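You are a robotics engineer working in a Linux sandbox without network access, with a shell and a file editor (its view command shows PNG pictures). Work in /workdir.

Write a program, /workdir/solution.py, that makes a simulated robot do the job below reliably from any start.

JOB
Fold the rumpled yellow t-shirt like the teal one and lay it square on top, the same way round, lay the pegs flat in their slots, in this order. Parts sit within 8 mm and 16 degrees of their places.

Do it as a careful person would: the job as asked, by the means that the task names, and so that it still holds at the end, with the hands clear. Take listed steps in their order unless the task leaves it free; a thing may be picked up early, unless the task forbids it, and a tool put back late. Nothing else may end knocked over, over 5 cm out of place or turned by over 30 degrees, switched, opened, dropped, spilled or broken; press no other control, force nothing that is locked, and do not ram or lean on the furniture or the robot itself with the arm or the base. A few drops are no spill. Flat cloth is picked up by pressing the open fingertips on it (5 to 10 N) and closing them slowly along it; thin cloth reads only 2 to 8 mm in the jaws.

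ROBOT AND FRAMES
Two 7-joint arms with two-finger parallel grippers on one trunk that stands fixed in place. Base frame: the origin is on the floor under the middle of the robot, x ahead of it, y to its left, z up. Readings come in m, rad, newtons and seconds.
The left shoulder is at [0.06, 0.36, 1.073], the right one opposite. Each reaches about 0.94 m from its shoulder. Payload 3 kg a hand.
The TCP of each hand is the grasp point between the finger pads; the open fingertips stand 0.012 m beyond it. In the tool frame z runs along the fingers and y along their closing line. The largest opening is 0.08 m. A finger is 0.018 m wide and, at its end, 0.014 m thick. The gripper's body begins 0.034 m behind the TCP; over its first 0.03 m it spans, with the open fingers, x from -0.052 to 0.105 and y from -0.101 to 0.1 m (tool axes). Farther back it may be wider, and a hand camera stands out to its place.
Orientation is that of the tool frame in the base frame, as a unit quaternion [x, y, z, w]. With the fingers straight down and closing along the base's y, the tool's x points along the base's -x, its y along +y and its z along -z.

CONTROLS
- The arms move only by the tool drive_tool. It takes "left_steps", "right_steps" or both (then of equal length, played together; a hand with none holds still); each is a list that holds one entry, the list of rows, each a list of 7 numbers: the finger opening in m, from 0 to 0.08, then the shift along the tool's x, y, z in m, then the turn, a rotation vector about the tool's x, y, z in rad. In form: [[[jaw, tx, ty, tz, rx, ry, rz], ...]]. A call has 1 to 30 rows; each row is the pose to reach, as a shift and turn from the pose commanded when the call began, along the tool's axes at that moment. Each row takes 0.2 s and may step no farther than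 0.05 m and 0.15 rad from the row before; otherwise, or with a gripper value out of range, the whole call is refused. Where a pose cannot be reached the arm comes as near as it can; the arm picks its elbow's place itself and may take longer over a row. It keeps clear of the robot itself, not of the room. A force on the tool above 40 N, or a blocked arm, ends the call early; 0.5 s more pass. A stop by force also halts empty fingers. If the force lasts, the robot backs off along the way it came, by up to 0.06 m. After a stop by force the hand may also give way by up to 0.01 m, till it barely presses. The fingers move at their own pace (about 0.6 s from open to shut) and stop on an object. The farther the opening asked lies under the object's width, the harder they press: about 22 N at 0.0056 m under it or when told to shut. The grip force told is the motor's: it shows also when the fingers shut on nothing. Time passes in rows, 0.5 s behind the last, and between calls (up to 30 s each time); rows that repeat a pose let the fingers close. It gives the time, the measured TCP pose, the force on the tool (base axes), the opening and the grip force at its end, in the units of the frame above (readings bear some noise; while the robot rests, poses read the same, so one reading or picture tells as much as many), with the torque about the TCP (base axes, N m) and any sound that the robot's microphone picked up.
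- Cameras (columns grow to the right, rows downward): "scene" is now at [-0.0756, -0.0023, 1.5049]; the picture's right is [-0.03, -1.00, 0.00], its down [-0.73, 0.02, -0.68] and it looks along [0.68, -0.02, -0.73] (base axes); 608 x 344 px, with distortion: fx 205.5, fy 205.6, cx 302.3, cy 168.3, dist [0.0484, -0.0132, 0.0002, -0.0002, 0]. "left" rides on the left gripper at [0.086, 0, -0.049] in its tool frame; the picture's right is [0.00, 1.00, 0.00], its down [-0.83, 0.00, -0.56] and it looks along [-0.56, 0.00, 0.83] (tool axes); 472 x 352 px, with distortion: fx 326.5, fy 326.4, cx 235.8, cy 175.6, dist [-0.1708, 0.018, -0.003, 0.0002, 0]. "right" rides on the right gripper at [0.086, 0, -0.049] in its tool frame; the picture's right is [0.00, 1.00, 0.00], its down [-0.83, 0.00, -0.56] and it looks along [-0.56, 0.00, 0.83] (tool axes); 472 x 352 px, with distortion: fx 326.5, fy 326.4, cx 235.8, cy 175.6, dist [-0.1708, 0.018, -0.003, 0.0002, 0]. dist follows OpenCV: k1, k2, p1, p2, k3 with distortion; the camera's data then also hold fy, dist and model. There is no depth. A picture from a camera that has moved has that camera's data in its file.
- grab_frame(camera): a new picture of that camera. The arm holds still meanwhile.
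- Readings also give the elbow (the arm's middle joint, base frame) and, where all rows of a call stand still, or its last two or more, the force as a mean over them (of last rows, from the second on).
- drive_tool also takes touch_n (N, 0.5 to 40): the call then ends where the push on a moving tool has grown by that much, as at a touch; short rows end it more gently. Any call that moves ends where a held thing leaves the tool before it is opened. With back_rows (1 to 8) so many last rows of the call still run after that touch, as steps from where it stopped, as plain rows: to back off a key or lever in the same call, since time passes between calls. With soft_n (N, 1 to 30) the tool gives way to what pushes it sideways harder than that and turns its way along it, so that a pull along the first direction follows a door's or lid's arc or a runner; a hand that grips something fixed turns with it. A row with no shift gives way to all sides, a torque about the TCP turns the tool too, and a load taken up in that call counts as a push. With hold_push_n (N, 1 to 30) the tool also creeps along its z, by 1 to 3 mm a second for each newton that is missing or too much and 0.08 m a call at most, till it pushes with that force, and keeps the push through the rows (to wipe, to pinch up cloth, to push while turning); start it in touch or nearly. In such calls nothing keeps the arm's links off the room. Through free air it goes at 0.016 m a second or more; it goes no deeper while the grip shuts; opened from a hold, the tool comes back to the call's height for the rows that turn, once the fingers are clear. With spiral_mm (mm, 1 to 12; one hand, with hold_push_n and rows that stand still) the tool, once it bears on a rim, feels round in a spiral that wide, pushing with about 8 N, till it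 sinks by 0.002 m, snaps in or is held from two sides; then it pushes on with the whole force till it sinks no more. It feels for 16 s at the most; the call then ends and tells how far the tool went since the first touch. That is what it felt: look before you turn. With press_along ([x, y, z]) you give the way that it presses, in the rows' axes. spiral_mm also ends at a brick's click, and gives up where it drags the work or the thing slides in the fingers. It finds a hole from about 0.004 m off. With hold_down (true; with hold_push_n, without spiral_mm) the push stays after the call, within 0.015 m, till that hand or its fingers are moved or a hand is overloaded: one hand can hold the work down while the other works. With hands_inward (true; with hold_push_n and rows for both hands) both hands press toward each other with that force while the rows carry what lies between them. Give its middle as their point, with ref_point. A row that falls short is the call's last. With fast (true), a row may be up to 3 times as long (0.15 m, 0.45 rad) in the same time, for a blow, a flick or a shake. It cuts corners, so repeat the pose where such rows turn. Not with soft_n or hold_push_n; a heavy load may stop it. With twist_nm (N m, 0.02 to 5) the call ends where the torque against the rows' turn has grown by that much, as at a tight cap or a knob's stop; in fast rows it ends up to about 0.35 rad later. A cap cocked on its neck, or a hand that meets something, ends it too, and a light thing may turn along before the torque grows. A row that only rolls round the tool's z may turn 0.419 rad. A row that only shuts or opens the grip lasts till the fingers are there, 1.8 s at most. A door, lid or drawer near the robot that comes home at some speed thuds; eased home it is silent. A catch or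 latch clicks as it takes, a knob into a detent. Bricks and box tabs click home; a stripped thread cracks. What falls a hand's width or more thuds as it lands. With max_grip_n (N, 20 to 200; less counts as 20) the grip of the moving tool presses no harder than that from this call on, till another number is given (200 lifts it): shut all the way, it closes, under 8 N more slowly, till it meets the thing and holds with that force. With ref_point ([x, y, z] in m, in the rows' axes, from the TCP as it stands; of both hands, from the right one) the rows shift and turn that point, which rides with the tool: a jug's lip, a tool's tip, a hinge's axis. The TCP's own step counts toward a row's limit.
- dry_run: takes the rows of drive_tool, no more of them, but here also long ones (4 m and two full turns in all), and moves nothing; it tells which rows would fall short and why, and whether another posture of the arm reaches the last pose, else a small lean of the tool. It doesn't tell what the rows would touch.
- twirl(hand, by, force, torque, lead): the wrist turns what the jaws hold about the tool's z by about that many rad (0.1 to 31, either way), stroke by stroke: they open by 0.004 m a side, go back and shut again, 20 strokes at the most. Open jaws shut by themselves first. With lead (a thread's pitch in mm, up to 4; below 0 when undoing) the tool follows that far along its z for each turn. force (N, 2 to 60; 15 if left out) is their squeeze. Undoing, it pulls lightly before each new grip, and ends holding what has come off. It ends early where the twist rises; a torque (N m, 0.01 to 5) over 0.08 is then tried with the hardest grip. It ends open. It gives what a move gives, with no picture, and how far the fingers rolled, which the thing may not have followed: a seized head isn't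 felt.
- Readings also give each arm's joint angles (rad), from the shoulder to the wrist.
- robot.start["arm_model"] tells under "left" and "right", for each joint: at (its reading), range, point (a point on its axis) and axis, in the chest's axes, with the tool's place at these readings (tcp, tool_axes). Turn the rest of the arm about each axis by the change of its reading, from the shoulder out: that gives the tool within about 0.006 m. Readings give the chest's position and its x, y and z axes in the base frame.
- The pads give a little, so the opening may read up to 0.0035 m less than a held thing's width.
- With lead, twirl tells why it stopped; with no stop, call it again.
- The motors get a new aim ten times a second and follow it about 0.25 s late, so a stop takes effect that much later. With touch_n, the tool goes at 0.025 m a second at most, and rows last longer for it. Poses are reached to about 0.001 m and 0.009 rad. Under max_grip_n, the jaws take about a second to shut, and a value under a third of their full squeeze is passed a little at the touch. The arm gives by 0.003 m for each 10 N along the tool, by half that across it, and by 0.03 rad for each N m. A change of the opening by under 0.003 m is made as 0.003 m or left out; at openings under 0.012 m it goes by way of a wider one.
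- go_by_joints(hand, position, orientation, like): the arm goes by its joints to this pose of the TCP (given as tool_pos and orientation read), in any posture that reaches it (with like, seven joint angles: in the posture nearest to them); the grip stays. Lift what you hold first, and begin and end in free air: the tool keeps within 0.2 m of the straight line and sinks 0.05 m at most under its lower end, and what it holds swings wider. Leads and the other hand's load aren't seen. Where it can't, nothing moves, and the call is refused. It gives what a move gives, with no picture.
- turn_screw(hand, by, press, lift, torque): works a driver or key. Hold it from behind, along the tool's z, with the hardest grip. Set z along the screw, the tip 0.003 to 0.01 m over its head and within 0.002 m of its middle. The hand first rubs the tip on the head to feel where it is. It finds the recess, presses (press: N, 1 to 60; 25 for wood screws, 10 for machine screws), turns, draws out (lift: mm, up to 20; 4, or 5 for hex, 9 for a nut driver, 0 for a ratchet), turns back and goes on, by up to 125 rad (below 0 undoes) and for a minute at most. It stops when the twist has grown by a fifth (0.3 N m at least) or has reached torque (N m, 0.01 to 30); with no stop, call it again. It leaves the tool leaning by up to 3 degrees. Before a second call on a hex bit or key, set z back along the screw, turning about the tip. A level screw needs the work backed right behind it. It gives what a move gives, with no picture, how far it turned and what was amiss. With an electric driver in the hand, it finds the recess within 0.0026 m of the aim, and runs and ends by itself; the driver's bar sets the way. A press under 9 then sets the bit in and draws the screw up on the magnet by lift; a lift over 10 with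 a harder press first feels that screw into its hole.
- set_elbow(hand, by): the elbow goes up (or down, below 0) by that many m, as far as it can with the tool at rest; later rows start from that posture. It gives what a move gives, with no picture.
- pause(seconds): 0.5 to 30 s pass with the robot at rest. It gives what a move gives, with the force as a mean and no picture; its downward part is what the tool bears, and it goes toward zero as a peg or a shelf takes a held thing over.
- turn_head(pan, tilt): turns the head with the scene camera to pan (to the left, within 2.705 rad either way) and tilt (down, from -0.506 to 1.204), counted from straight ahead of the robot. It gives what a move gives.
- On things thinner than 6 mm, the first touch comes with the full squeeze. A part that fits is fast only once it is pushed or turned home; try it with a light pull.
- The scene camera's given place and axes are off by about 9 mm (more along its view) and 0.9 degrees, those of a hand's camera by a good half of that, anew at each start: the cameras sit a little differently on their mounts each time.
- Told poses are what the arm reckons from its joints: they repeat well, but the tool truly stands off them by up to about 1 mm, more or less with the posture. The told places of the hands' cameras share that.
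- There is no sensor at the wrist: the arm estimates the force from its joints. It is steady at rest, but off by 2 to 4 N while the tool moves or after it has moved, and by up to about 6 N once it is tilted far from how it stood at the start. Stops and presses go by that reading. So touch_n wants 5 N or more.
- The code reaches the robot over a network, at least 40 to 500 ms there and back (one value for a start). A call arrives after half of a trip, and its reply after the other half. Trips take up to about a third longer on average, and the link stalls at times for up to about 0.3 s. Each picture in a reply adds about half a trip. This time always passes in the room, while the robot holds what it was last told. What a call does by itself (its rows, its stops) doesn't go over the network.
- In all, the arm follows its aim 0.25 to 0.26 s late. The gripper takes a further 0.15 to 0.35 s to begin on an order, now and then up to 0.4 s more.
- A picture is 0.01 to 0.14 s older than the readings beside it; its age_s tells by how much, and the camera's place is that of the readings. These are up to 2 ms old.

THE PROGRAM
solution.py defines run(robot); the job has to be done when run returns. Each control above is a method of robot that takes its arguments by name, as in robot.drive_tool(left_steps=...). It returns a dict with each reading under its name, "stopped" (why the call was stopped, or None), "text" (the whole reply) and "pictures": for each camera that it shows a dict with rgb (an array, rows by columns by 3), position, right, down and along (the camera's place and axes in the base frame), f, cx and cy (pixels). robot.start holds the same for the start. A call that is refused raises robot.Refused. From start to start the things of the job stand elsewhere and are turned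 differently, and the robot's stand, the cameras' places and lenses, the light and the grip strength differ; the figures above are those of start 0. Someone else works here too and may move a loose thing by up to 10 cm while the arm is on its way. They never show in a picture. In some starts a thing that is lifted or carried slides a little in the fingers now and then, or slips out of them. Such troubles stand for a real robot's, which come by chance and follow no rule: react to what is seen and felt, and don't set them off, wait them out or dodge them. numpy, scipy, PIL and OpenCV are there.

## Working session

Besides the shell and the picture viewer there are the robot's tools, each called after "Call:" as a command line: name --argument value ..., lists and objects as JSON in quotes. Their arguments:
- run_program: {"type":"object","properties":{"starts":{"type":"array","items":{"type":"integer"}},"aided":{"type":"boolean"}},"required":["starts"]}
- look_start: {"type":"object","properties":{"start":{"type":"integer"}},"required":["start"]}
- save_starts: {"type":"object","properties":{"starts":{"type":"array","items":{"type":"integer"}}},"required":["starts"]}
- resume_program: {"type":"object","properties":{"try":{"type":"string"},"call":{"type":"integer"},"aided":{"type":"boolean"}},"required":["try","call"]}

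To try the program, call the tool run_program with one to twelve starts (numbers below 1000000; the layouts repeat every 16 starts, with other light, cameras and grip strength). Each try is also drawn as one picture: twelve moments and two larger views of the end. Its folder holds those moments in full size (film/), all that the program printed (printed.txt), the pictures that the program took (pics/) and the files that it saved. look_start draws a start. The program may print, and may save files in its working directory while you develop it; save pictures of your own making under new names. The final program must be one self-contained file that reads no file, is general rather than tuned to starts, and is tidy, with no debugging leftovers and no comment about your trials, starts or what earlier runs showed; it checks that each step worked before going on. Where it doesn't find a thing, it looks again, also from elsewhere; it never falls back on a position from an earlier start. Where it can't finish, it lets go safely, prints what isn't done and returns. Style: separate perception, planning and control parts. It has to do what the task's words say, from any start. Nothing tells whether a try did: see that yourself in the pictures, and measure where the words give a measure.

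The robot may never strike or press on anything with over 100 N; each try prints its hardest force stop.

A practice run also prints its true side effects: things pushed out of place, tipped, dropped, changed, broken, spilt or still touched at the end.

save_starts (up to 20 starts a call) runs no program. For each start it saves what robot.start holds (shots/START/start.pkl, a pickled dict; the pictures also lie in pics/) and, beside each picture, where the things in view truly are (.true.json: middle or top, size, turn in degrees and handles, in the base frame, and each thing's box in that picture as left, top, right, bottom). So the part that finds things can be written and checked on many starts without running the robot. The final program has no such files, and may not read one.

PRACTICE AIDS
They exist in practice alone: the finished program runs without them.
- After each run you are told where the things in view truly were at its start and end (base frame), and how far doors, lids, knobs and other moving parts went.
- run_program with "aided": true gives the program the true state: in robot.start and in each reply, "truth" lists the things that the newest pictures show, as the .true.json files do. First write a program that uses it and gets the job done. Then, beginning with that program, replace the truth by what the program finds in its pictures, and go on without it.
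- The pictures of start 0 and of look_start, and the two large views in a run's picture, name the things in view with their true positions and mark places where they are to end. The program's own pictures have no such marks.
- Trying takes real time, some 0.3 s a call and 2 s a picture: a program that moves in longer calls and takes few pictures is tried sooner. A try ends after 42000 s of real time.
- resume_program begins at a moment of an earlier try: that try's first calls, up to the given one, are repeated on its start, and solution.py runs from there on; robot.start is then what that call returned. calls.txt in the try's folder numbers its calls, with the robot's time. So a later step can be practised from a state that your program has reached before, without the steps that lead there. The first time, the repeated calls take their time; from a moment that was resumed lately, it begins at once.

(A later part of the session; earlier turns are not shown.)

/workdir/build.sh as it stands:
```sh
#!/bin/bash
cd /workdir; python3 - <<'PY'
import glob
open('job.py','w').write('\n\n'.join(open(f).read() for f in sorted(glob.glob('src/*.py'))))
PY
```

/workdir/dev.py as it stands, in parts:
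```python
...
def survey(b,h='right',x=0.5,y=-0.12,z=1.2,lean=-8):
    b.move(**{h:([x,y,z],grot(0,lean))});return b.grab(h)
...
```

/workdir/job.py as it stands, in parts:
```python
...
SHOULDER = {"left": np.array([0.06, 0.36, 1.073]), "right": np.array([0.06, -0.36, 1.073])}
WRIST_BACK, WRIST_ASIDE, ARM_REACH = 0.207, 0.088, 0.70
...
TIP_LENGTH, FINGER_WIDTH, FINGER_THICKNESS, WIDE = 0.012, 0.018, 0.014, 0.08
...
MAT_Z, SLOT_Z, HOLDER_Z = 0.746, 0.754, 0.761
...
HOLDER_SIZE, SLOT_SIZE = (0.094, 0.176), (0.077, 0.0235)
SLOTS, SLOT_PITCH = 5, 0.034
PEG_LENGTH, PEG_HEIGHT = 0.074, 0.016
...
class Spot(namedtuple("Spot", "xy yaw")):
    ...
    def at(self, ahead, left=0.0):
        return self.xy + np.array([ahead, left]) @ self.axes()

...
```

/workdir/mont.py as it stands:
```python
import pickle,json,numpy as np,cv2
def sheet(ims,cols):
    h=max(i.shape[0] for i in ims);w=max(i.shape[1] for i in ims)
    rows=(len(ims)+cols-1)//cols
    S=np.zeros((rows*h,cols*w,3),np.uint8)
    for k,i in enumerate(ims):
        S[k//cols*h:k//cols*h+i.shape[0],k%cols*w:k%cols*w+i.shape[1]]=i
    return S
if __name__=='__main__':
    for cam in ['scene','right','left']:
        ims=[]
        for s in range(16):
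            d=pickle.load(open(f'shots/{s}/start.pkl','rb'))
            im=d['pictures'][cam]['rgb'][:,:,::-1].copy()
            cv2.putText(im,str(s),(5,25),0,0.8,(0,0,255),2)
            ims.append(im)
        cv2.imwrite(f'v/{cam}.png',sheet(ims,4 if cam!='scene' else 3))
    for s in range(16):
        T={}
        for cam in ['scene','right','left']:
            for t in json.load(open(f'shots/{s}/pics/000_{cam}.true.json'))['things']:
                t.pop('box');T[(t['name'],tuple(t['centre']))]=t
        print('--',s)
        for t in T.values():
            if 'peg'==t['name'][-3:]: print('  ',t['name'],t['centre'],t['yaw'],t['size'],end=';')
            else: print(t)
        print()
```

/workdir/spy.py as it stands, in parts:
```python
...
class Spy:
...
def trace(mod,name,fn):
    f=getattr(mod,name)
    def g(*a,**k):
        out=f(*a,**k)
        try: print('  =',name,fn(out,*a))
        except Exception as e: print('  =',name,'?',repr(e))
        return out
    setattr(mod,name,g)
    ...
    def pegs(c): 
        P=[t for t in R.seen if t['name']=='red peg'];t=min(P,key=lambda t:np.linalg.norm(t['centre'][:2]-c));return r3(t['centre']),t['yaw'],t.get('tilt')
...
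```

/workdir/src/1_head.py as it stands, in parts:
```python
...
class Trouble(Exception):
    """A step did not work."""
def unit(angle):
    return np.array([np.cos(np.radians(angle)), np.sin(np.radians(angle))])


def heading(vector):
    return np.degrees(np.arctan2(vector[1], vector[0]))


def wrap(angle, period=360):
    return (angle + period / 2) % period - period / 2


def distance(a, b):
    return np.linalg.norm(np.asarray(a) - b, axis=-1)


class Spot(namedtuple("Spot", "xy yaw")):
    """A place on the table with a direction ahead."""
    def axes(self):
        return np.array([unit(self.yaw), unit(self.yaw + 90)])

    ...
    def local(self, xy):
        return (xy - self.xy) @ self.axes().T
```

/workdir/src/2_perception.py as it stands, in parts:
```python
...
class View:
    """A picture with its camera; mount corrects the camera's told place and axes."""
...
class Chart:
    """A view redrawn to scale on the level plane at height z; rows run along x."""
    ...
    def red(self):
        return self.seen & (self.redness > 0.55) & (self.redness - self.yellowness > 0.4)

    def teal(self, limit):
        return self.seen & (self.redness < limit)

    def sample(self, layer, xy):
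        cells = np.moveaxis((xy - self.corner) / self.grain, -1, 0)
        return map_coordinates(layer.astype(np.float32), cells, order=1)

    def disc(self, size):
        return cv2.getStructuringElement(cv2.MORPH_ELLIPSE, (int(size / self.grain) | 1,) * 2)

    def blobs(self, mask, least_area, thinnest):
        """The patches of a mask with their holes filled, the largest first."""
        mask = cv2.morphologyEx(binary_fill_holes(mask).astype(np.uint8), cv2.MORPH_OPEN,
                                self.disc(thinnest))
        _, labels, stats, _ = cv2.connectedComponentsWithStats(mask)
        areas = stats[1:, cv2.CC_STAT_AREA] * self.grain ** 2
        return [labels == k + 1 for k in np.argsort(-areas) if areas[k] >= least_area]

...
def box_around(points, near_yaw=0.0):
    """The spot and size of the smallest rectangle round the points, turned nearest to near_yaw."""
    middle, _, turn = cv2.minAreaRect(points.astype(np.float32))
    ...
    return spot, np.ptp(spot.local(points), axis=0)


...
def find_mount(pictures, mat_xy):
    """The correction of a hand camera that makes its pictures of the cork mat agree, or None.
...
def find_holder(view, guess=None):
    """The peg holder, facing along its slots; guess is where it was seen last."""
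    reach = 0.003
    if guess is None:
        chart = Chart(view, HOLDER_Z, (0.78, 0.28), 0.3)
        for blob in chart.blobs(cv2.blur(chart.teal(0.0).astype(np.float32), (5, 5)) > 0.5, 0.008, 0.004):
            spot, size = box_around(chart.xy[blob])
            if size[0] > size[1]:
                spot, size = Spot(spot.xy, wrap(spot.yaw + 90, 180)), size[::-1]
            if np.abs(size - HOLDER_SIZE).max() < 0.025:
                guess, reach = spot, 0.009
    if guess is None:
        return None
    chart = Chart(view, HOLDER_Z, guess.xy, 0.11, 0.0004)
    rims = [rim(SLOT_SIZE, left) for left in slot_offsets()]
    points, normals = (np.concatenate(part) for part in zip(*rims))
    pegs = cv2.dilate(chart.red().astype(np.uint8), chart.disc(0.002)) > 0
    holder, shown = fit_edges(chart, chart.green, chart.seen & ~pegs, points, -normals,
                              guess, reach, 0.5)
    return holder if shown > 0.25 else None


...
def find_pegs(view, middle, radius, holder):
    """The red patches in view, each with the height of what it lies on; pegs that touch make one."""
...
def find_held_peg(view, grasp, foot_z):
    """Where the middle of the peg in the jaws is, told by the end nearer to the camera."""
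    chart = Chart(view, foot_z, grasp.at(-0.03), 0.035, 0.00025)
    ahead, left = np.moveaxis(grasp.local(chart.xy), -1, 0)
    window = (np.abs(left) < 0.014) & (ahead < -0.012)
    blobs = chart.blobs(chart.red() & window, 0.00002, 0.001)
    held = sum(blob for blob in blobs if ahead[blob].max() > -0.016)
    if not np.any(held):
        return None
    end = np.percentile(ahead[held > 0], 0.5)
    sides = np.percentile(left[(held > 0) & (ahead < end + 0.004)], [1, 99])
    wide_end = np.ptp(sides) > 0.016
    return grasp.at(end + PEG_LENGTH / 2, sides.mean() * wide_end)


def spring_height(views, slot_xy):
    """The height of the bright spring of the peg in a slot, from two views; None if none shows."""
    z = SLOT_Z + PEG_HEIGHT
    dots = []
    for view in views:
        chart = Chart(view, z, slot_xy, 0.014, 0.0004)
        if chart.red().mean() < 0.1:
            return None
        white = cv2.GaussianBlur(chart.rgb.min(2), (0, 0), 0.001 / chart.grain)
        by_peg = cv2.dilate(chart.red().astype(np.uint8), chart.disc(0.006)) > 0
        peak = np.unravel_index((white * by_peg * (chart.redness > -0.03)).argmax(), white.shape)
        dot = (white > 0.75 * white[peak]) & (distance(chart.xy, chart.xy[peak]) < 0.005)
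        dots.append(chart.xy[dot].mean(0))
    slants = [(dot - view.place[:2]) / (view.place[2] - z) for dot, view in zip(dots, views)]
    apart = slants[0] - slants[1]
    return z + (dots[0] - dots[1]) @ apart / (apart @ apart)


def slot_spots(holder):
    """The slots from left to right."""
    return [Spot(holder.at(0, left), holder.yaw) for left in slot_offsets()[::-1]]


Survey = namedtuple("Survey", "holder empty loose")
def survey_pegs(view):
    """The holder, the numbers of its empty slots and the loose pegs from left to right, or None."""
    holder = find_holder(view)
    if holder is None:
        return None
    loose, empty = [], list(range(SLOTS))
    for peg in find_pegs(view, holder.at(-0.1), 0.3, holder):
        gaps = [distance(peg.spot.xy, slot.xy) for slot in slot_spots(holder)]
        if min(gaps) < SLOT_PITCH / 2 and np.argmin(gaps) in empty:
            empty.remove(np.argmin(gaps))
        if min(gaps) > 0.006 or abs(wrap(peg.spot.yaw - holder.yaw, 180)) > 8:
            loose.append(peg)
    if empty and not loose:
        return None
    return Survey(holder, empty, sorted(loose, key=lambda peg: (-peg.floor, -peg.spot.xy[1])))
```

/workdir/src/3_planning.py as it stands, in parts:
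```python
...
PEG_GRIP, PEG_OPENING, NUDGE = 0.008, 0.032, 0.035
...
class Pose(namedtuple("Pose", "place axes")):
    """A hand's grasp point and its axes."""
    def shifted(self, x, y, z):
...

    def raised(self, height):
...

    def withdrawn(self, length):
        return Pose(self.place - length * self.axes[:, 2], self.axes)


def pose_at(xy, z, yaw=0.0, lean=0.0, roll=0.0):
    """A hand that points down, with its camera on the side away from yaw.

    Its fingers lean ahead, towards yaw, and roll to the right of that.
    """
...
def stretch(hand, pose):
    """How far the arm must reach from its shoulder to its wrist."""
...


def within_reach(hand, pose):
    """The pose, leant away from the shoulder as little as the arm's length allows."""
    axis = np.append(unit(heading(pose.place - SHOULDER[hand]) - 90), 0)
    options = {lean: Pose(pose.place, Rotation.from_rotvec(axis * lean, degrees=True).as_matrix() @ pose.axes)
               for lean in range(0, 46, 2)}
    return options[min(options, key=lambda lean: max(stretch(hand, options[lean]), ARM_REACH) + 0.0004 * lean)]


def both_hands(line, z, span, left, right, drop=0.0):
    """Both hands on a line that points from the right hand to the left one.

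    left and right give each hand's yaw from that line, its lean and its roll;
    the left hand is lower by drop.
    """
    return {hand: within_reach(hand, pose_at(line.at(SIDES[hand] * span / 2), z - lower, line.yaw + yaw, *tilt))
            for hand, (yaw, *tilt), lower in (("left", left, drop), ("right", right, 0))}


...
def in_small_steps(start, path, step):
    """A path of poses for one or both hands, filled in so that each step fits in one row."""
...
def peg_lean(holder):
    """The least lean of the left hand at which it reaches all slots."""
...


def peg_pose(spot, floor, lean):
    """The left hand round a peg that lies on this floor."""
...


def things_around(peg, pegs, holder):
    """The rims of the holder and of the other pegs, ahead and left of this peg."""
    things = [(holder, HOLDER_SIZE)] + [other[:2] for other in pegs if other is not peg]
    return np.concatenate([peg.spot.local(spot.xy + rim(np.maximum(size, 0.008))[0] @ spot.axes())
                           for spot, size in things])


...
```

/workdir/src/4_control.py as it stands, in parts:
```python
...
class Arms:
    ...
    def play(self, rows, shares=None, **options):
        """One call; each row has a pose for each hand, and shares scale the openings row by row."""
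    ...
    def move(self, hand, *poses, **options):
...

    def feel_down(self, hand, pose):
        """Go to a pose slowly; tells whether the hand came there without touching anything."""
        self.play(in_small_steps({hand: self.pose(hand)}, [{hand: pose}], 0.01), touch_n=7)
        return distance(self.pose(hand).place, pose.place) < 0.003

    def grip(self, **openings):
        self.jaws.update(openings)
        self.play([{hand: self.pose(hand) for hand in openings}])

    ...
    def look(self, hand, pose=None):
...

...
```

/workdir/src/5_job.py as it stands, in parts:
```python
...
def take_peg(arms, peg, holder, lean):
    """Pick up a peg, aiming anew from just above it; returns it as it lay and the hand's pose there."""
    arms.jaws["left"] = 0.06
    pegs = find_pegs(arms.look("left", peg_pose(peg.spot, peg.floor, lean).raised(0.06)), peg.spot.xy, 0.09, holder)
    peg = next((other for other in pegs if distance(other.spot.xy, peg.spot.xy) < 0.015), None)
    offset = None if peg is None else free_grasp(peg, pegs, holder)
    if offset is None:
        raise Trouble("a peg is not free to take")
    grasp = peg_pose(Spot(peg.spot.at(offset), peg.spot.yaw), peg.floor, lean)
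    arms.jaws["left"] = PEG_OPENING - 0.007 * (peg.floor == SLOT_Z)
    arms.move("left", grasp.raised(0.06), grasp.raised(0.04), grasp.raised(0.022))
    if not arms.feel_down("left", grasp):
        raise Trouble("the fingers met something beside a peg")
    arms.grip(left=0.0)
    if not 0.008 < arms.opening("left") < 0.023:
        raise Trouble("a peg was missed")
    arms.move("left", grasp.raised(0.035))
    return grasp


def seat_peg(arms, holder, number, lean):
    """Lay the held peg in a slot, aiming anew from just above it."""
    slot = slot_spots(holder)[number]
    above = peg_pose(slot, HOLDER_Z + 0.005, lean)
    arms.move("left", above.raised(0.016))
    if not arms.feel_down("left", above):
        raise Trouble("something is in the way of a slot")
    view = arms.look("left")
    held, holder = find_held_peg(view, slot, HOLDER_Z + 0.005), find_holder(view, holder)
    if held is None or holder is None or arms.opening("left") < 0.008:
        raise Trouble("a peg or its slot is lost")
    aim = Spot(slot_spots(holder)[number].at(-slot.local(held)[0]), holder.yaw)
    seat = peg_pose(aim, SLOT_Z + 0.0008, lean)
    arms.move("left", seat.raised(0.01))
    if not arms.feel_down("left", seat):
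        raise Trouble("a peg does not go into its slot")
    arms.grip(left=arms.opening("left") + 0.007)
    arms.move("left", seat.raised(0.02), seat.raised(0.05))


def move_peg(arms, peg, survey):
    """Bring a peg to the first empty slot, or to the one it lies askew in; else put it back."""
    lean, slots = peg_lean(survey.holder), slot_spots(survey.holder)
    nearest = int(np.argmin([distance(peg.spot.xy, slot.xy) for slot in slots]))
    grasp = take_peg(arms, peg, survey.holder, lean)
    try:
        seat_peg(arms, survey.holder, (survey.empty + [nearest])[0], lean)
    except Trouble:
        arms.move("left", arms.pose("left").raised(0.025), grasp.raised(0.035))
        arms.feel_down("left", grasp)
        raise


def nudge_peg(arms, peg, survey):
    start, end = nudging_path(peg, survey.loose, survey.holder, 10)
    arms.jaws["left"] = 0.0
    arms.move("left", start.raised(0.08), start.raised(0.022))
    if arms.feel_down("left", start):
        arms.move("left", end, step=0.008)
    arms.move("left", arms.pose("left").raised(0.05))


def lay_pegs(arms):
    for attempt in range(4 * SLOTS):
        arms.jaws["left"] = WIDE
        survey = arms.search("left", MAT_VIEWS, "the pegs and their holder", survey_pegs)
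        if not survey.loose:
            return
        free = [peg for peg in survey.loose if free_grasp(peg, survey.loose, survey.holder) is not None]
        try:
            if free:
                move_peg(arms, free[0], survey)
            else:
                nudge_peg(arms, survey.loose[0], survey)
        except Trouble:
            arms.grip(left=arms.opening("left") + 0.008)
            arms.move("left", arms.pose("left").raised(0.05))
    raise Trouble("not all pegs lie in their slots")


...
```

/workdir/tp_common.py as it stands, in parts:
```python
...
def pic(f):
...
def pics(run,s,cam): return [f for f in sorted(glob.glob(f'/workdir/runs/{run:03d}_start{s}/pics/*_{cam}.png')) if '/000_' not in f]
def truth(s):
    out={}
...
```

```bash
cd /workdir && python3 - <<'E'
from tp_common import *
a=pics(20,12,'left');b=pics(20,14,'left');c=pics(20,6,'left')
cv2.imwrite('v/a.png',sheet([cv2.imread(f) for f in [a[0]]+b[-2:]+c[-2:]+[pics(20,13,'left')[-1]]],3))
E
grep -n "TROUBLE\|find_holder" runs/020_start6/log.txt | cut -c1-80 | uniq -f3 | head -12 | tr '\n' ' '; tail -22 runs/020_start6/log.txt | head -14 | cut -c1-150
```

```text
4:  = find_holder ('[0.849 0.269] -1.4', '[0.861 0.264] -2') 16:  = find_holder ('[0.860 0.264] -1.4', '[0.861 0.264] -2') 29:  = find_holder ('[0.860 0.264] -1.5', '[0.861 0.264] -2') 36:  = find_holder ('[0.860 0.264] -1.6', '[0.861 0.264] -2') 49:  = find_holder ('[0.860 0.264] -1.5', '[0.861 0.264] -2') 56:  = find_holder ('[0.860 0.264] -1.6', '[0.861 0.264] -1') 69:  = find_holder ('[0.860 0.264] -1.2', '[0.861 0.264] -1') 76:  = find_holder ('[0.860 0.264] -1.5', '[0.861 0.264] -1') 82:  TROUBLE the fingers met something beside a peg 87:  = find_holder ('[0.860 0.264] -1.4', '[0.861 0.264] -1') 107:  = find_holder ('[0.860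 0.264] -1.6', '[0.861 0.264] -1') 120:  = find_holder ('[0.860 0.264] -1.5', '[0.861 0.264] -1') 195 t260 nudge_peg>feel_down 3r stopped in row 3 (left hand): the force on the tool changed by as much as was as |l [0.820 0.290 0.780] o0.0000 f2 e0.
196 t262 lay_pegs>nudge_peg 2r  |l [0.819 0.291 0.829] o0.0000 f-1 e0.33
197 t264 lay_pegs>search 8r  |l [0.679 0.270 1.020] o0.0799 f1 e0.33
198 pic left
  = find_holder ('[0.861 0.264] -1.5', '[0.863 0.264] -2')
  = survey_pegs ([], ['[0.868 0.302] 3.2[0.061 0.019]'])
199 t266 lay_pegs>nudge_peg 7r  |l [0.819 0.291 0.799] o0.0000 f1 e0.32
200 t268 nudge_peg>feel_down 3r  |l [0.818 0.290 0.775] o0.0000 f2 e0.32
201 t270 lay_pegs>nudge_peg 6r  |l [0.861 0.293 0.775] o0.0000 f1 e0.33
202 t271 lay_pegs>nudge_peg 2r  |l [0.862 0.293 0.825] o0.0000 f1 e0.33
  TROUBLE not all pegs lie in their slots
Traceback (most recent call last):
  File "solution.py", line 6, in run
    try: work(R)
```

View /workdir/v/a.png

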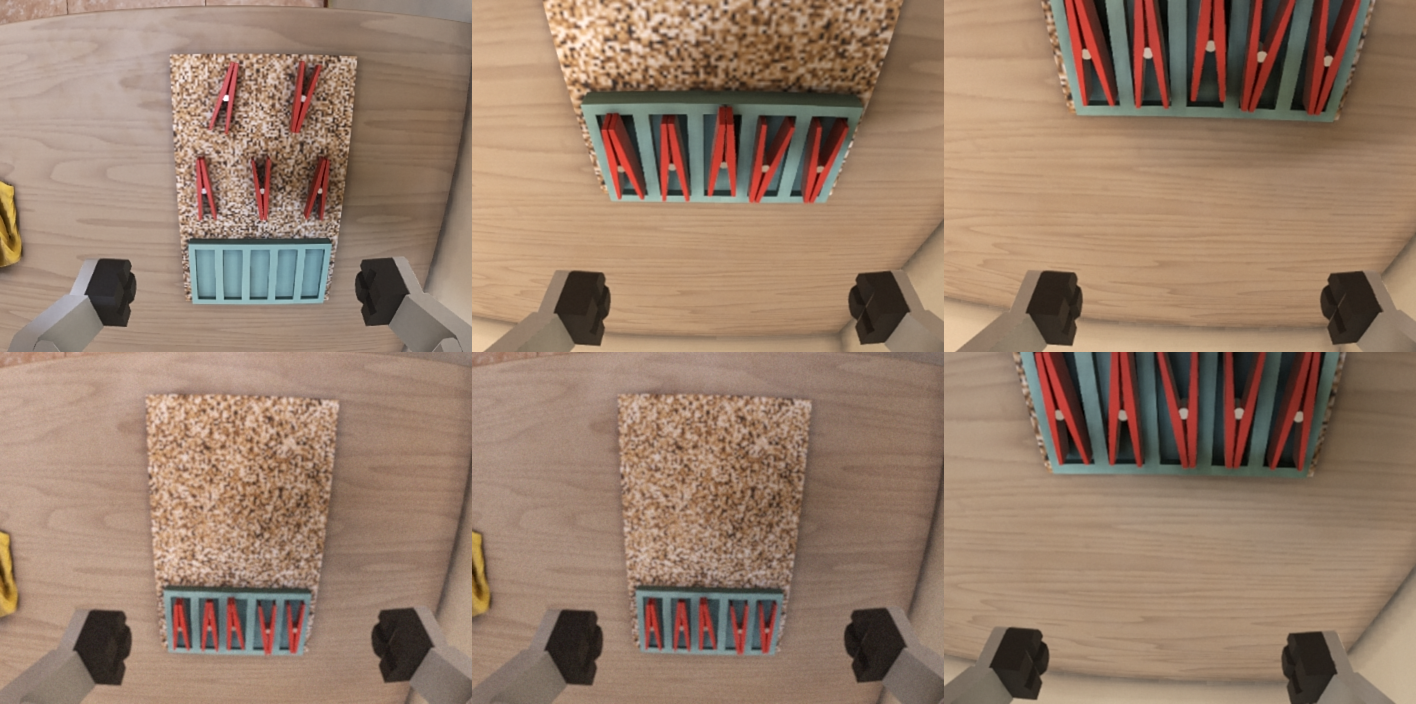

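```bash
cd /workdir && python3 - <<'E'
from tp_common import *
v=View(pic(pics(20,12,'left')[0]));chart = Chart(v, HOLDER_Z, (0.78, 0.28), 0.3)
for blob in chart.blobs(cv2.blur(chart.teal(0.0).astype(np.float32), (5, 5)) > 0.5, 0.008, 0.004): print(box_around(chart.xy[blob]))
for r,ss in((20,(12,13,14,15,9,6)),):
  for s in ss:
    v=View(pic(pics(r,s,'left')[0]));c=Chart(v,HOLDER_Z,(0.78,0.28),0.3)
    print(s,'holder',np.percentile(c.redness[distance(c.xy,(0.86,0.28))<0.04],[10,50,90]),'table',np.percentile(c.redness[c.seen&(distance(c.xy,(0.8,0.1))<0.06)],[2,50]),'cork',np.percentile(c.redness[distance(c.xy,(0.695,0.3))<0.015],[5,25,50]))
for s,ho in((15,(0.863,0.295,0)),(13,(0.863,0.295,0)),(14,(0.863,0.295,0))):
    fs=pics(20,s,'left');H0=find_holder(View(pic(fs[0])));m=find_mount([pic(f) for f in fs[1:5]],H0.at(-0.15))
    for f in fs[7:8]:
        v=View(pic(f),m);H=find_holder(v,Spot(np.array(ho[:2]),ho[2]))
        if H is None: continue
        c=Chart(v,HOLDER_Z,H.xy,0.11,0.0004);t=np.arange(-0.05,0.05,0.0002);T=Spot(np.array(ho[:2]),ho[2])
        def edges(P):
            g=np.gradient(P);return [(round(t[i]*1000,1),round(g[i],2)) for i in range(2,len(t)-2) if abs(g[i])>0.025 and abs(g[i])==np.abs(g[max(0,i-6):i+7]).max()]
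        for left in (0.034,0.0):
            print(s,'along',left,edges(np.mean([c.sample(c.green,np.array([T.at(a,left+d) for a in t])) for d in(-.004,0,.004)],0)))
        print(s,'across',edges(np.mean([c.sample(c.green,np.array([T.at(d,0.017+a) for a in t])) for d in(-.03,-.025,-.02)],0)),T.local(H.xy))
E
```

```text
(Spot(xy=array([0.8505, 0.2995]), yaw=0.0), array([0.099, 0.171]))
12 holder [-0.2612 -0.2398 -0.1937] table [0.0472 0.1312] cork [0.1523 0.189  0.2242]
13 holder [-0.25   -0.2347 -0.2017] table [0.1396 0.1501] cork [0.179  0.2242 0.2554]
14 holder [-0.1843 -0.1678 -0.1339] table [0.1646 0.1832] cork [0.2292 0.2707 0.3018]
15 holder [-0.2664 -0.2487 -0.2278] table [0.1327 0.1444] cork [0.2051 0.2391 0.27  ]
9 holder [-0.2938 -0.2655 -0.2153] table [0.0841 0.1202] cork [0.2009 0.2463 0.2972]
6 holder [-0.1982 -0.1773 -0.1322] table [0.1297 0.1688] cork [0.2232 0.2609 0.2989]
15 along 0.034 [(np.float64(-46.6), np.float32(0.12)), (np.float64(-38.6), np.float32(-0.03)), (np.float64(27.2), np.float32(-0.03))]
15 along 0.0 [(np.float64(-33.4), np.float32(0.09)), (np.float64(-26.4), np.float32(0.09)), (np.float64(-19.4), np.float32(0.06)), (np.float64(27.4), np.float32(-0.08)), (np.float64(39.4), np.float32(0.07))]
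15 across [(np.float64(-20.6), np.float32(0.13)), (np.float64(-17.8), np.float32(0.17)), (np.float64(-15.0), np.float32(0.17)), (np.float64(-5.8), np.float32(0.04)), (np.float64(4.2), np.float32(-0.17)), (np.float64(9.4), np.float32(0.09)), (np.float64(28.2), np.float32(0.04)), (np.float64(38.2), np.float32(-0.1)), (np.float64(40.2), np.float32(-0.09)), (np.float64(44.2), np.float32(0.07)), (np.float64(49.4), np.float32(0.03))] [ 0.0005 -0.001 ]
13 along 0.034 [(np.float64(-47.8), np.float32(0.12)), (np.float64(-39.8), np.float32(-0.05)), (np.float64(25.0), np.float32(-0.07)), (np.float64(36.6), np.float32(0.06))]
13 along 0.0 [(np.float64(-34.6), np.float32(0.09)), (np.float64(-27.8), np.float32(0.08)), (np.float64(-20.6), np.float32(0.06)), (np.float64(25.0), np.float32(-0.05)), (np.float64(36.8), np.float32(0.08))]
13 across [(np.float64(-21.4), np.float32(0.09)), (np.float64(-18.4), np.float32(0.15)), (np.float64(-15.6), np.float32(0.17)), (np.float64(-3.2), np.float32(0.04)), (np.float64(6.6), np.float32(-0.16)), (np.float64(12.2), np.float32(0.06)), (np.float64(30.4), np.float32(0.05)), (np.float64(40.2), np.float32(-0.13)), (np.float64(42.4), np.float32(-0.1)), (np.float64(44.2), np.float32(0.05)), (np.float64(49.4), np.float32(-0.06))] [-0.0012  0.0013]
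14 along 0.034 [(np.float64(-46.2), np.float32(0.1)), (np.float64(27.2), np.float32(-0.09)), (np.float64(39.4), np.float32(0.06))]
14 along 0.0 [(np.float64(-46.2), np.float32(0.19)), (np.float64(-38.2), np.float32(-0.06)), (np.float64(27.2), np.float32(-0.09)), (np.float64(39.4), np.float32(0.08))]
14 across [(np.float64(-36.0), np.float32(0.17)), (np.float64(-33.0), np.float32(0.17)), (np.float64(-30.2), np.float32(0.12)), (np.float64(-28.8), np.float32(-0.1)), (np.float64(-22.2), np.float32(0.12)), (np.float64(-5.0), np.float32(0.04)), (np.float64(4.8), np.float32(-0.17)), (np.float64(8.6), np.float32(0.09)), (np.float64(28.6), np.float32(0.04)), (np.float64(39.4), np.float32(-0.18)), (np.float64(45.8), np.float32(0.09)), (np.float64(47.2), np.float32(-0.08))] [ 0.0005 -0.0003]
```

```bash
cd /workdir && cat > tp_hold.py <<'E'
from tp_common import *
import job
f0=job.fit_edges;last=[None]
def fe(*a):
    o=f0(*a);last[0]=o[1];return o
job.fit_edges=fe
def ho(s): 
    t=[t for t in truth(s) if t['name'].startswith('peg h')][0];return Spot(np.array(t['centre'][:2]),t['yaw']+90)
if __name__=='__main__':
  for s in (12,13,14,15,9,6):
    fs=pics(20,s,'left');T=ho(s)
    for f in fs[:3]:
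        H=job.find_holder(View(pic(f)));print(s,round(last[0],2),None if H is None else np.round(np.r_[T.local(H.xy)*1000,H.yaw-T.yaw],1),end=' | ')
    print()
  for s in range(16):
    try: H=job.find_holder(View(pic(f'shots/{s}/pics/000_left')));print(s,round(last[0],2),end=' ')
    except Exception as e: print(s,e)
E
python3 tp_hold.py
```

```text
12 0.21 None | 12 0.24 None | 12 0.22 None | 
13 0.39 [-1.3 -4.  -0.7] | 13 0.39 [-1.9 -4.  -0.6] | 13 0.29 [-7.2 -4.8 -0.2] | 
14 0.43 [-3.5  7.3 -0.6] | 14 0.42 [-4.3  7.6 -0.7] | 14 0.25 [ 2.5  6.9 -1.2] | 
15 0.42 [-4.2 -6.   0.4] | 15 0.39 [-4.5 -5.8  0.5] | 15 0.35 [-9.8  1.   0.7] | 
9 0.43 [-9.8 -4.5  0.1] | 9 0.42 [-10.3  -3.9  -0. ] | 9 0.2 None | 
6 0.31 [-11.7   5.    0.6] | 6 0.28 [-13.2   5.1   0.4] | 6 0.17 None | 
0 0.18 1 0.23 2 0.25 3 0.32 4 0.28 5 0.41 6 0.41 7 0.41 8 0.35 9 0.34 10 0.3 11 0.29 12 0.23 13 0.25 14 0.31 15 0.32 
```

```bash
cd /workdir && python3 - <<'E'
p='src/2_perception.py';s=open(p).read()
s=s.replace('''    wide_end = np.ptp(sides) > 0.016
    return grasp.at(end + PEG_LENGTH / 2, sides.mean() * wide_end)''','''    return grasp.at(end + PEG_LENGTH / 2 - 0.001, sides.mean())''')
s=s.replace('''    return holder if shown > 0.25 else None''','''    within = chart.seen & ~pegs & np.all(2 * np.abs(holder.local(chart.xy)) < HOLDER_SIZE, axis=-1)
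    return holder if shown > 0.12 and chart.teal(0.05)[within].sum() > 0.6 * within.sum() else None''')
old=s[s.index("def spring_height"):s.index("def slot_spots")]
new='''def spring_height(views, holder, slot):
    """How high the bright spring of the peg in a slot is above that of one lying flat, from two views."""
    z, dots, slants = SLOT_Z + PEG_HEIGHT, [], []
    for view in views:
        chart, seen = Chart(view, z, slot.xy, 0.014, 0.0004), find_holder(view, holder)
        if seen is None or chart.red().mean() < 0.1:
            return np.inf
        white = cv2.GaussianBlur(chart.rgb.min(2), (0, 0), 0.001 / chart.grain)
        by_peg = cv2.dilate(chart.red().astype(np.uint8), chart.disc(0.006)) > 0
        peak = np.unravel_index((white * by_peg * (chart.redness > -0.03)).argmax(), white.shape)
        dot = chart.xy[(white > 0.75 * white[peak]) & (distance(chart.xy, chart.xy[peak]) < 0.005)].mean(0)
        dots.append(dot - seen.at(*holder.local(slot.xy)))
        slants.append((dot - view.place[:2]) / (view.place[2] - z))
    apart = slants[0] - slants[1]
    return (dots[0] - dots[1]) @ apart / (apart @ apart)


'''
s=s.replace(old,new)
old=s[s.index("    loose, empty = [], list"):s.index("    if empty and not loose")]
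new='''    loose, empty = [], set(range(SLOTS))
    for peg in find_pegs(view, holder.at(-0.1), 0.3, holder):
        gaps = np.abs([slot.local(peg.spot.xy) for slot in slot_spots(holder)])
        empty -= set(np.flatnonzero(np.all(gaps < [PEG_LENGTH, peg.size[1] / 2 + 0.011], axis=1))
                     if peg.floor == SLOT_Z else [])
        if not np.all(gaps < [0.012, 0.006], axis=1).any() or abs(wrap(peg.spot.yaw - holder.yaw, 180)) > 12:
            loose.append(peg)
'''
s=s.replace(old,new).replace("return Survey(holder, empty,","return Survey(holder, sorted(empty),")
open(p,'w').write(s)

p='src/3_planning.py';s=open(p).read()
s=s.replace('''        return Pose(self.place - length * self.axes[:, 2], self.axes)
''','''        return Pose(self.place - length * self.axes[:, 2], self.axes)

    def leant(self, towards, angle, pivot):
        """Turned about a level axis through the pivot, so that the fingers point more towards a yaw."""
        turn = Rotation.from_rotvec(np.append(unit(towards - 90), 0) * angle, degrees=True).as_matrix()
        return Pose(pivot + turn @ (self.place - pivot), turn @ self.axes)
''')
old=s[s.index("    axis = np.append(unit(heading(pose.place"):s.index("def both_hands")]
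new='''    outwards = heading(pose.place - SHOULDER[hand])
    leans = np.arange(0, 46, 2)
    options = [pose.leant(outwards, lean, pose.place) for lean in leans]
    return options[np.argmin(np.maximum([stretch(hand, option) for option in options], ARM_REACH) + 0.0004 * leans)]


'''
s=s.replace(old,new)
s=s.replace('''def things_around(''','''def seating_path(slot, held, lean):
    """Dip the peg's near end into the slot, draw it against the near wall and level it.

    held is where the peg's middle lies, ahead and left of the fingertips.
    """
    def stage(ahead, height, tilt):
        middle = Spot(slot.at(ahead), slot.yaw)
        pose = peg_pose(Spot(middle.at(*-held), slot.yaw), SLOT_Z + height, lean)
        return pose.leant(slot.yaw, tilt, np.append(middle.at(-PEG_LENGTH / 2), SLOT_Z + height))

    return [stage(0.005, 0.01, 8), stage(0.005, 0.002, 8), stage(-0.0022, 0.002, 8), stage(-0.0018, 0.0008, 0)]


def spare_spot(survey):
    """A place on the mat that is far from the loose pegs."""
    places = [survey.holder.at(ahead, left) for ahead in (-0.12, -0.21) for left in (-0.06, 0, 0.06)]
    others = np.array([peg.spot.xy for peg in survey.loose])
    return Spot(max(places, key=lambda xy: distance(others, xy).min()), survey.holder.yaw)


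def things_around(''')
open(p,'w').write(s)

p='src/4_control.py';s=open(p).read()
old=s[s.index("    def feel_down"):s.index("    def grip(")]
new='''    def feel(self, hand, *poses):
        """Go through the poses slowly; tells whether the hand came there without meeting anything."""
        self.play(in_small_steps({hand: self.pose(hand)}, [{hand: pose} for pose in poses], 0.005), touch_n=7)
        return distance(self.pose(hand).place, poses[-1].place) < 0.0025

'''
s=s.replace(old,new);open(p,'w').write(s)

p='src/5_job.py';s=open(p).read()
s=s.replace("feel_down","feel").replace("; returns it as it lay and the hand's pose there.",".").replace('''    arms.move("left", grasp.raised(0.035))
    return grasp
''','''    arms.move("left", grasp.raised(0.035))
    if arms.opening("left") < 0.008:
        raise Trouble("a peg slipped")
''')
old=s[s.index("def seat_peg"):s.index("def nudge_peg")]
new='''def seat_peg(arms, holder, number, lean):
    """Lay the held peg in a slot; where it does not lie flat there, it is held again and False returned."""
    slot = slot_spots(holder)[number]
    above = peg_pose(slot, HOLDER_Z + 0.005, lean)
    arms.move("left", peg_pose(Spot(slot.at(-0.09), slot.yaw), HOLDER_Z + 0.021, lean), above.raised(0.016))
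    if not arms.feel("left", above):
        return False
    view = arms.look("left")
    tips = Spot(arms.pose("left").withdrawn(-TIP_LENGTH).place[:2], slot.yaw)
    peg, holder = find_held_peg(view, tips, HOLDER_Z + 0.005), find_holder(view, holder)
    if peg is None or holder is None:
        return False
    slot = slot_spots(holder)[number]
    over, *dip = seating_path(slot, tips.local(peg), lean)
    arms.move("left", over)
    if not arms.feel("left", *dip):
        return False
    seat, opening = dip[-1], arms.opening("left") + 0.007
    arms.grip(left=opening)
    arms.move("left", seat.raised(0.02))
    arms.jaws["left"] = WIDE
    views = [arms.look("left", seat.shifted(0, aside, 0.06)) for aside in (0.035, -0.035)]
    if abs(spring_height(views, holder, slot)) < 0.002:
        return True
    arms.jaws["left"] = opening + 0.003
    again = peg_pose(Spot(slot.at(0, -0.001), slot.yaw), SLOT_Z + 0.002, lean)
    arms.move("left", again.raised(0.06), again.raised(0.06), again.raised(0.02))
    arms.feel("left", again)
    arms.grip(left=0.0)
    return False


def move_peg(arms, peg, survey):
    """Bring a peg to the first empty slot; one that lies or lands askew goes back on the mat first."""
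    lean = peg_lean(survey.holder)
    take_peg(arms, peg, survey.holder, lean)
    if peg.floor < SLOT_Z and survey.empty and seat_peg(arms, survey.holder, survey.empty[0], lean):
        return
    spare = peg_pose(spare_spot(survey), MAT_Z + 0.001, lean)
    arms.move("left", arms.pose("left").raised(0.025), spare.raised(0.04))
    if arms.opening("left") > 0.008:
        arms.feel("left", spare)
    arms.grip(left=PEG_OPENING)
    arms.move("left", spare.raised(0.05))


'''
s=s.replace(old,new)
s=s.replace('''            else:
                nudge_peg(arms, survey.loose[0], survey)''','''            elif survey.loose[-1].floor < SLOT_Z:
                nudge_peg(arms, survey.loose[-1], survey)''').replace("for attempt in range(4 * SLOTS)","for _ in range(3 * SLOTS)")
open(p,'w').write(s)
p='spy.py';s=open(p).read()
s=s.replace("    T0=job","    trace(job,'spring_height',lambda s,v,h,sl:('%.1f'%(s*1000),T and pegs(sl.xy)))\n    T0=job");open(p,'w').write(s)
E
./build.sh; python3 tp_hold.py | head -6; sed -i '/^    holder=job.find_holder/,/^    print(.spring/d' solution.py; tail -5 solution.py
```

```text
12 0.21 [-9.9  5.3 -1. ] | 12 0.24 [-7.7  3.1  0.6] | 12 0.22 [-5.6  5.3 -0.1] | 
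13 0.39 [-1.3 -4.  -0.7] | 13 0.39 [-1.9 -4.  -0.6] | 13 0.29 [-7.2 -4.8 -0.2] | 
14 0.43 [-3.5  7.3 -0.6] | 14 0.42 [-4.3  7.6 -0.7] | 14 0.25 [ 2.5  6.9 -1.2] | 
15 0.42 [-4.2 -6.   0.4] | 15 0.39 [-4.5 -5.8  0.5] | 15 0.35 [-9.8  1.   0.7] | 
9 0.43 [-9.8 -4.5  0.1] | 9 0.42 [-10.3  -3.9  -0. ] | 9 0.2 [-22.9   6.4   0.2] | 
6 0.31 [-11.7   5.    0.6] | 6 0.28 [-13.2   5.1   0.4] | 6 0.17 [-14.   14.6   2.8] | 
def work(R):
    s=spy.start_no();arms=Arms(R)
    calibrate(arms)
    job.lay_pegs(arms)
    print('END',R.maxe,[(t['centre'],t['yaw'],t.get('tilt')) for t in R.seen if 'peg' in t['name']])
```

Call:
run_program --starts '[13,14,9,12,6]' --aided true

```text
start 13: the program ran to its end; ended at 148 s after 113 calls; force stops 0; side effects: none; picture: runs/021_start13/film.png
truly, at the start (base frame, m): yellow t-shirt middle [0.821, -0.126, 0.772], its own corners (two of the hem, then the upper outer ends) [[0.742, -0.13, 0.741], [0.814, -0.122, 0.741], [0.87, -0.224, 0.741], [0.766, -0.049, 0.741]], the middle of its top edge [0.905, -0.148, 0.745], 21% lying open; peg holder middle [0.863, 0.295, 0.753], turned -90.0 degrees; red peg middle [0.746, 0.361, 0.754], turned -6.0 degrees; red peg middle [0.746, 0.295, 0.754], turned -176.0 degrees; red peg middle [0.746, 0.229, 0.754], turned 5.0 degrees; red peg middle [0.643, 0.335, 0.754], turned 169.0 degrees; red peg middle [0.643, 0.255, 0.754], turned -14.0 degrees; cork mat middle [0.758, 0.295, 0.743], turned -90.0 degrees
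truly, at the end (base frame, m): yellow t-shirt middle [0.821, -0.126, 0.772], its own corners (two of the hem, then the upper outer ends) [[0.742, -0.13, 0.741], [0.814, -0.122, 0.741], [0.87, -0.224, 0.741], [0.766, -0.049, 0.741]], the middle of its top edge [0.905, -0.148, 0.745], 21% lying open; peg holder middle [0.856, 0.297, 0.753], turned -89.0 degrees; red peg middle [0.856, 0.365, 0.762], turned 1.0 degrees; red peg middle [0.855, 0.298, 0.762], turned -179.0 degrees; red peg middle [0.856, 0.228, 0.762], turned 3.0 degrees; red peg middle [0.855, 0.331, 0.762], turned 180.0 degrees; red peg middle [0.856, 0.264, 0.762], turned 1.0 degrees; cork mat middle [0.758, 0.295, 0.743], turned -90.0 degrees; folded teal t-shirt middle [0.743, -0.497, 0.777], turned -92.0 degrees; folded red t-shirt middle [0.741, -0.496, 0.756], turned -95.0 degrees; white laundry board middle [0.74, -0.494, 0.743], turned -93.0 degrees
truly, parts that move: hall door lever turns from 0 (shut) to 40 (open) degrees: -0 at the start, -0 to -0 on the way, -0 at the end

start 14: the program ran to its end; ended at 383 s after 267 calls; force stops 0; side effects: none; picture: runs/021_start14/film.png
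truly, at the start (base frame, m): yellow t-shirt middle [0.821, -0.126, 0.772], its own corners (two of the hem, then the upper outer ends) [[0.742, -0.13, 0.741], [0.814, -0.122, 0.741], [0.87, -0.225, 0.741], [0.766, -0.049, 0.741]], the middle of its top edge [0.905, -0.149, 0.745], 21% lying open; peg holder middle [0.863, 0.295, 0.753], turned -90.0 degrees; red peg middle [0.746, 0.361, 0.754], turned -6.0 degrees; red peg middle [0.746, 0.295, 0.754], turned -176.0 degrees; red peg middle [0.746, 0.229, 0.754], turned 5.0 degrees; red peg middle [0.643, 0.335, 0.754], turned 169.0 degrees; red peg middle [0.643, 0.255, 0.754], turned -14.0 degrees; cork mat middle [0.758, 0.295, 0.743], turned -90.0 degrees
truly, at the end (base frame, m): yellow t-shirt middle [0.821, -0.126, 0.772], its own corners (two of the hem, then the upper outer ends) [[0.742, -0.13, 0.741], [0.814, -0.122, 0.741], [0.87, -0.225, 0.741], [0.766, -0.049, 0.741]], the middle of its top edge [0.905, -0.149, 0.745], 21% lying open; peg holder middle [0.857, 0.294, 0.753], turned -89.0 degrees; red peg middle [0.857, 0.296, 0.762], turned -179.0 degrees; red peg middle [0.646, 0.352, 0.754], turned 1.0 degrees; red peg middle [0.856, 0.332, 0.762], turned -175.0 degrees; red peg middle [0.857, 0.26, 0.762], turned 1.0 degrees; cork mat middle [0.758, 0.295, 0.743], turned -90.0 degrees; folded teal t-shirt middle [0.757, -0.447, 0.777], turned -89.0 degrees; folded red t-shirt middle [0.755, -0.444, 0.756], turned -92.0 degrees; white laundry board middle [0.754, -0.444, 0.743], turned -90.0 degrees

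start 9: the program ran to its end; ended at 136 s after 113 calls; force stops 0; side effects: none; picture: runs/021_start9/film.png
truly, at the start (base frame, m): yellow t-shirt middle [0.821, -0.126, 0.772], its own corners (two of the hem, then the upper outer ends) [[0.742, -0.13, 0.741], [0.814, -0.122, 0.741], [0.87, -0.224, 0.741], [0.766, -0.049, 0.741]], the middle of its top edge [0.905, -0.148, 0.745], 21% lying open; peg holder middle [0.857, 0.293, 0.753], turned -96.0 degrees; red peg middle [0.748, 0.371, 0.754], turned -12.0 degrees; red peg middle [0.74, 0.305, 0.754], turned 178.0 degrees; red peg middle [0.733, 0.239, 0.754], turned -1.0 degrees; red peg middle [0.642, 0.356, 0.754], turned 163.0 degrees; red peg middle [0.634, 0.276, 0.754], turned -20.0 degrees
truly, at the end (base frame, m): yellow t-shirt middle [0.821, -0.126, 0.772], its own corners (two of the hem, then the upper outer ends) [[0.742, -0.13, 0.741], [0.814, -0.122, 0.741], [0.87, -0.224, 0.741], [0.766, -0.049, 0.741]], the middle of its top edge [0.905, -0.148, 0.745], 21% lying open; peg holder middle [0.85, 0.293, 0.753], turned -96.0 degrees; red peg middle [0.857, 0.364, 0.762], turned -12.0 degrees; red peg middle [0.85, 0.293, 0.762], turned 173.0 degrees; red peg middle [0.842, 0.225, 0.762], turned -7.0 degrees; red peg middle [0.854, 0.33, 0.762], turned 178.0 degrees; red peg middle [0.846, 0.262, 0.762], turned -9.0 degrees; cork mat middle [0.752, 0.304, 0.743], turned -96.0 degrees; folded teal t-shirt middle [0.772, -0.488, 0.777], turned -107.0 degrees; folded red t-shirt middle [0.771, -0.484, 0.756], turned -110.0 degrees; white laundry board middle [0.771, -0.485, 0.743], turned -108.0 degrees; hall door lever middle [0.589, -0.834, 1.021], turned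 to -0.0 degrees (shut 0.0, open 40.0)
truly, parts that move: hall door lever turns from 0 (shut) to 40 (open) degrees: -0 at the start, -0 to -0 on the way, -0 at the end

start 12: the program ran to its end; ended at 140 s after 113 calls; force stops 0; side effects: none; picture: runs/021_start12/film.png
truly, at the start (base frame, m): yellow t-shirt middle [0.821, -0.126, 0.772], its own corners (two of the hem, then the upper outer ends) [[0.742, -0.13, 0.741], [0.814, -0.122, 0.741], [0.87, -0.225, 0.741], [0.766, -0.049, 0.741]], the middle of its top edge [0.905, -0.149, 0.745], 21% lying open; peg holder middle [0.863, 0.295, 0.753], turned -90.0 degrees; red peg middle [0.746, 0.361, 0.754], turned -6.0 degrees; red peg middle [0.746, 0.295, 0.754], turned -176.0 degrees; red peg middle [0.746, 0.229, 0.754], turned 5.0 degrees; red peg middle [0.643, 0.335, 0.754], turned 169.0 degrees; red peg middle [0.643, 0.255, 0.754], turned -14.0 degrees; cork mat middle [0.758, 0.295, 0.743], turned -90.0 degrees
truly, at the end (base frame, m): yellow t-shirt middle [0.821, -0.126, 0.772], its own corners (two of the hem, then the upper outer ends) [[0.742, -0.13, 0.741], [0.814, -0.122, 0.741], [0.87, -0.225, 0.741], [0.766, -0.049, 0.741]], the middle of its top edge [0.905, -0.149, 0.745], 21% lying open; peg holder middle [0.858, 0.294, 0.753], turned -91.0 degrees; red peg middle [0.859, 0.362, 0.762], turned 0.0 degrees; red peg middle [0.857, 0.298, 0.762], turned -176.0 degrees; red peg middle [0.856, 0.226, 0.762], turned 0.0 degrees; red peg middle [0.859, 0.329, 0.762], turned 178.0 degrees; red peg middle [0.856, 0.26, 0.762], turned 0.0 degrees; cork mat middle [0.758, 0.295, 0.743], turned -90.0 degrees; folded teal t-shirt middle [0.791, -0.487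, 0.777], turned -95.0 degrees; folded red t-shirt middle [0.789, -0.488, 0.756], turned -98.0 degrees; white laundry board middle [0.788, -0.484, 0.743], turned -96.0 degrees

start 6: the program ran to its end; ended at 143 s after 113 calls; force stops 0; side effects: none; picture: runs/021_start6/film.png
truly, at the start (base frame, m): yellow t-shirt middle [0.821, -0.126, 0.772], its own corners (two of the hem, then the upper outer ends) [[0.742, -0.13, 0.741], [0.814, -0.122, 0.741], [0.87, -0.224, 0.741], [0.766, -0.049, 0.741]], the middle of its top edge [0.905, -0.148, 0.745], 21% lying open; peg holder middle [0.861, 0.264, 0.753], turned -92.0 degrees; red peg middle [0.746, 0.333, 0.754], turned -8.0 degrees; red peg middle [0.745, 0.267, 0.754], turned -178.0 degrees; red peg middle [0.743, 0.201, 0.754], turned 3.0 degrees; red peg middle [0.643, 0.31, 0.754], turned 167.0 degrees; red peg middle [0.64, 0.23, 0.754], turned -16.0 degrees
truly, at the end (base frame, m): yellow t-shirt middle [0.821, -0.126, 0.772], its own corners (two of the hem, then the upper outer ends) [[0.742, -0.13, 0.741], [0.814, -0.122, 0.741], [0.87, -0.224, 0.741], [0.766, -0.049, 0.741]], the middle of its top edge [0.905, -0.148, 0.745], 21% lying open; peg holder middle [0.856, 0.264, 0.753], turned -92.0 degrees; red peg middle [0.857, 0.333, 0.762], turned -2.0 degrees; red peg middle [0.855, 0.265, 0.762], turned 178.0 degrees; red peg middle [0.852, 0.196, 0.762], turned -1.0 degrees; red peg middle [0.856, 0.299, 0.762], turned 177.0 degrees; red peg middle [0.854, 0.234, 0.762], turned -8.0 degrees; cork mat middle [0.757, 0.267, 0.743], turned -92.0 degrees; folded teal t-shirt middle [0.731, -0.473, 0.777], turned -82.0 degrees; folded red t-shirt middle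 [0.73, -0.464, 0.756], turned -84.0 degrees; white laundry board middle [0.727, -0.47, 0.743], turned -83.0 degrees
truly, parts that move: hall door lever turns from 0 (shut) to 40 (open) degrees: -0 at the start, -0 to -0 on the way, -0 at the end
```

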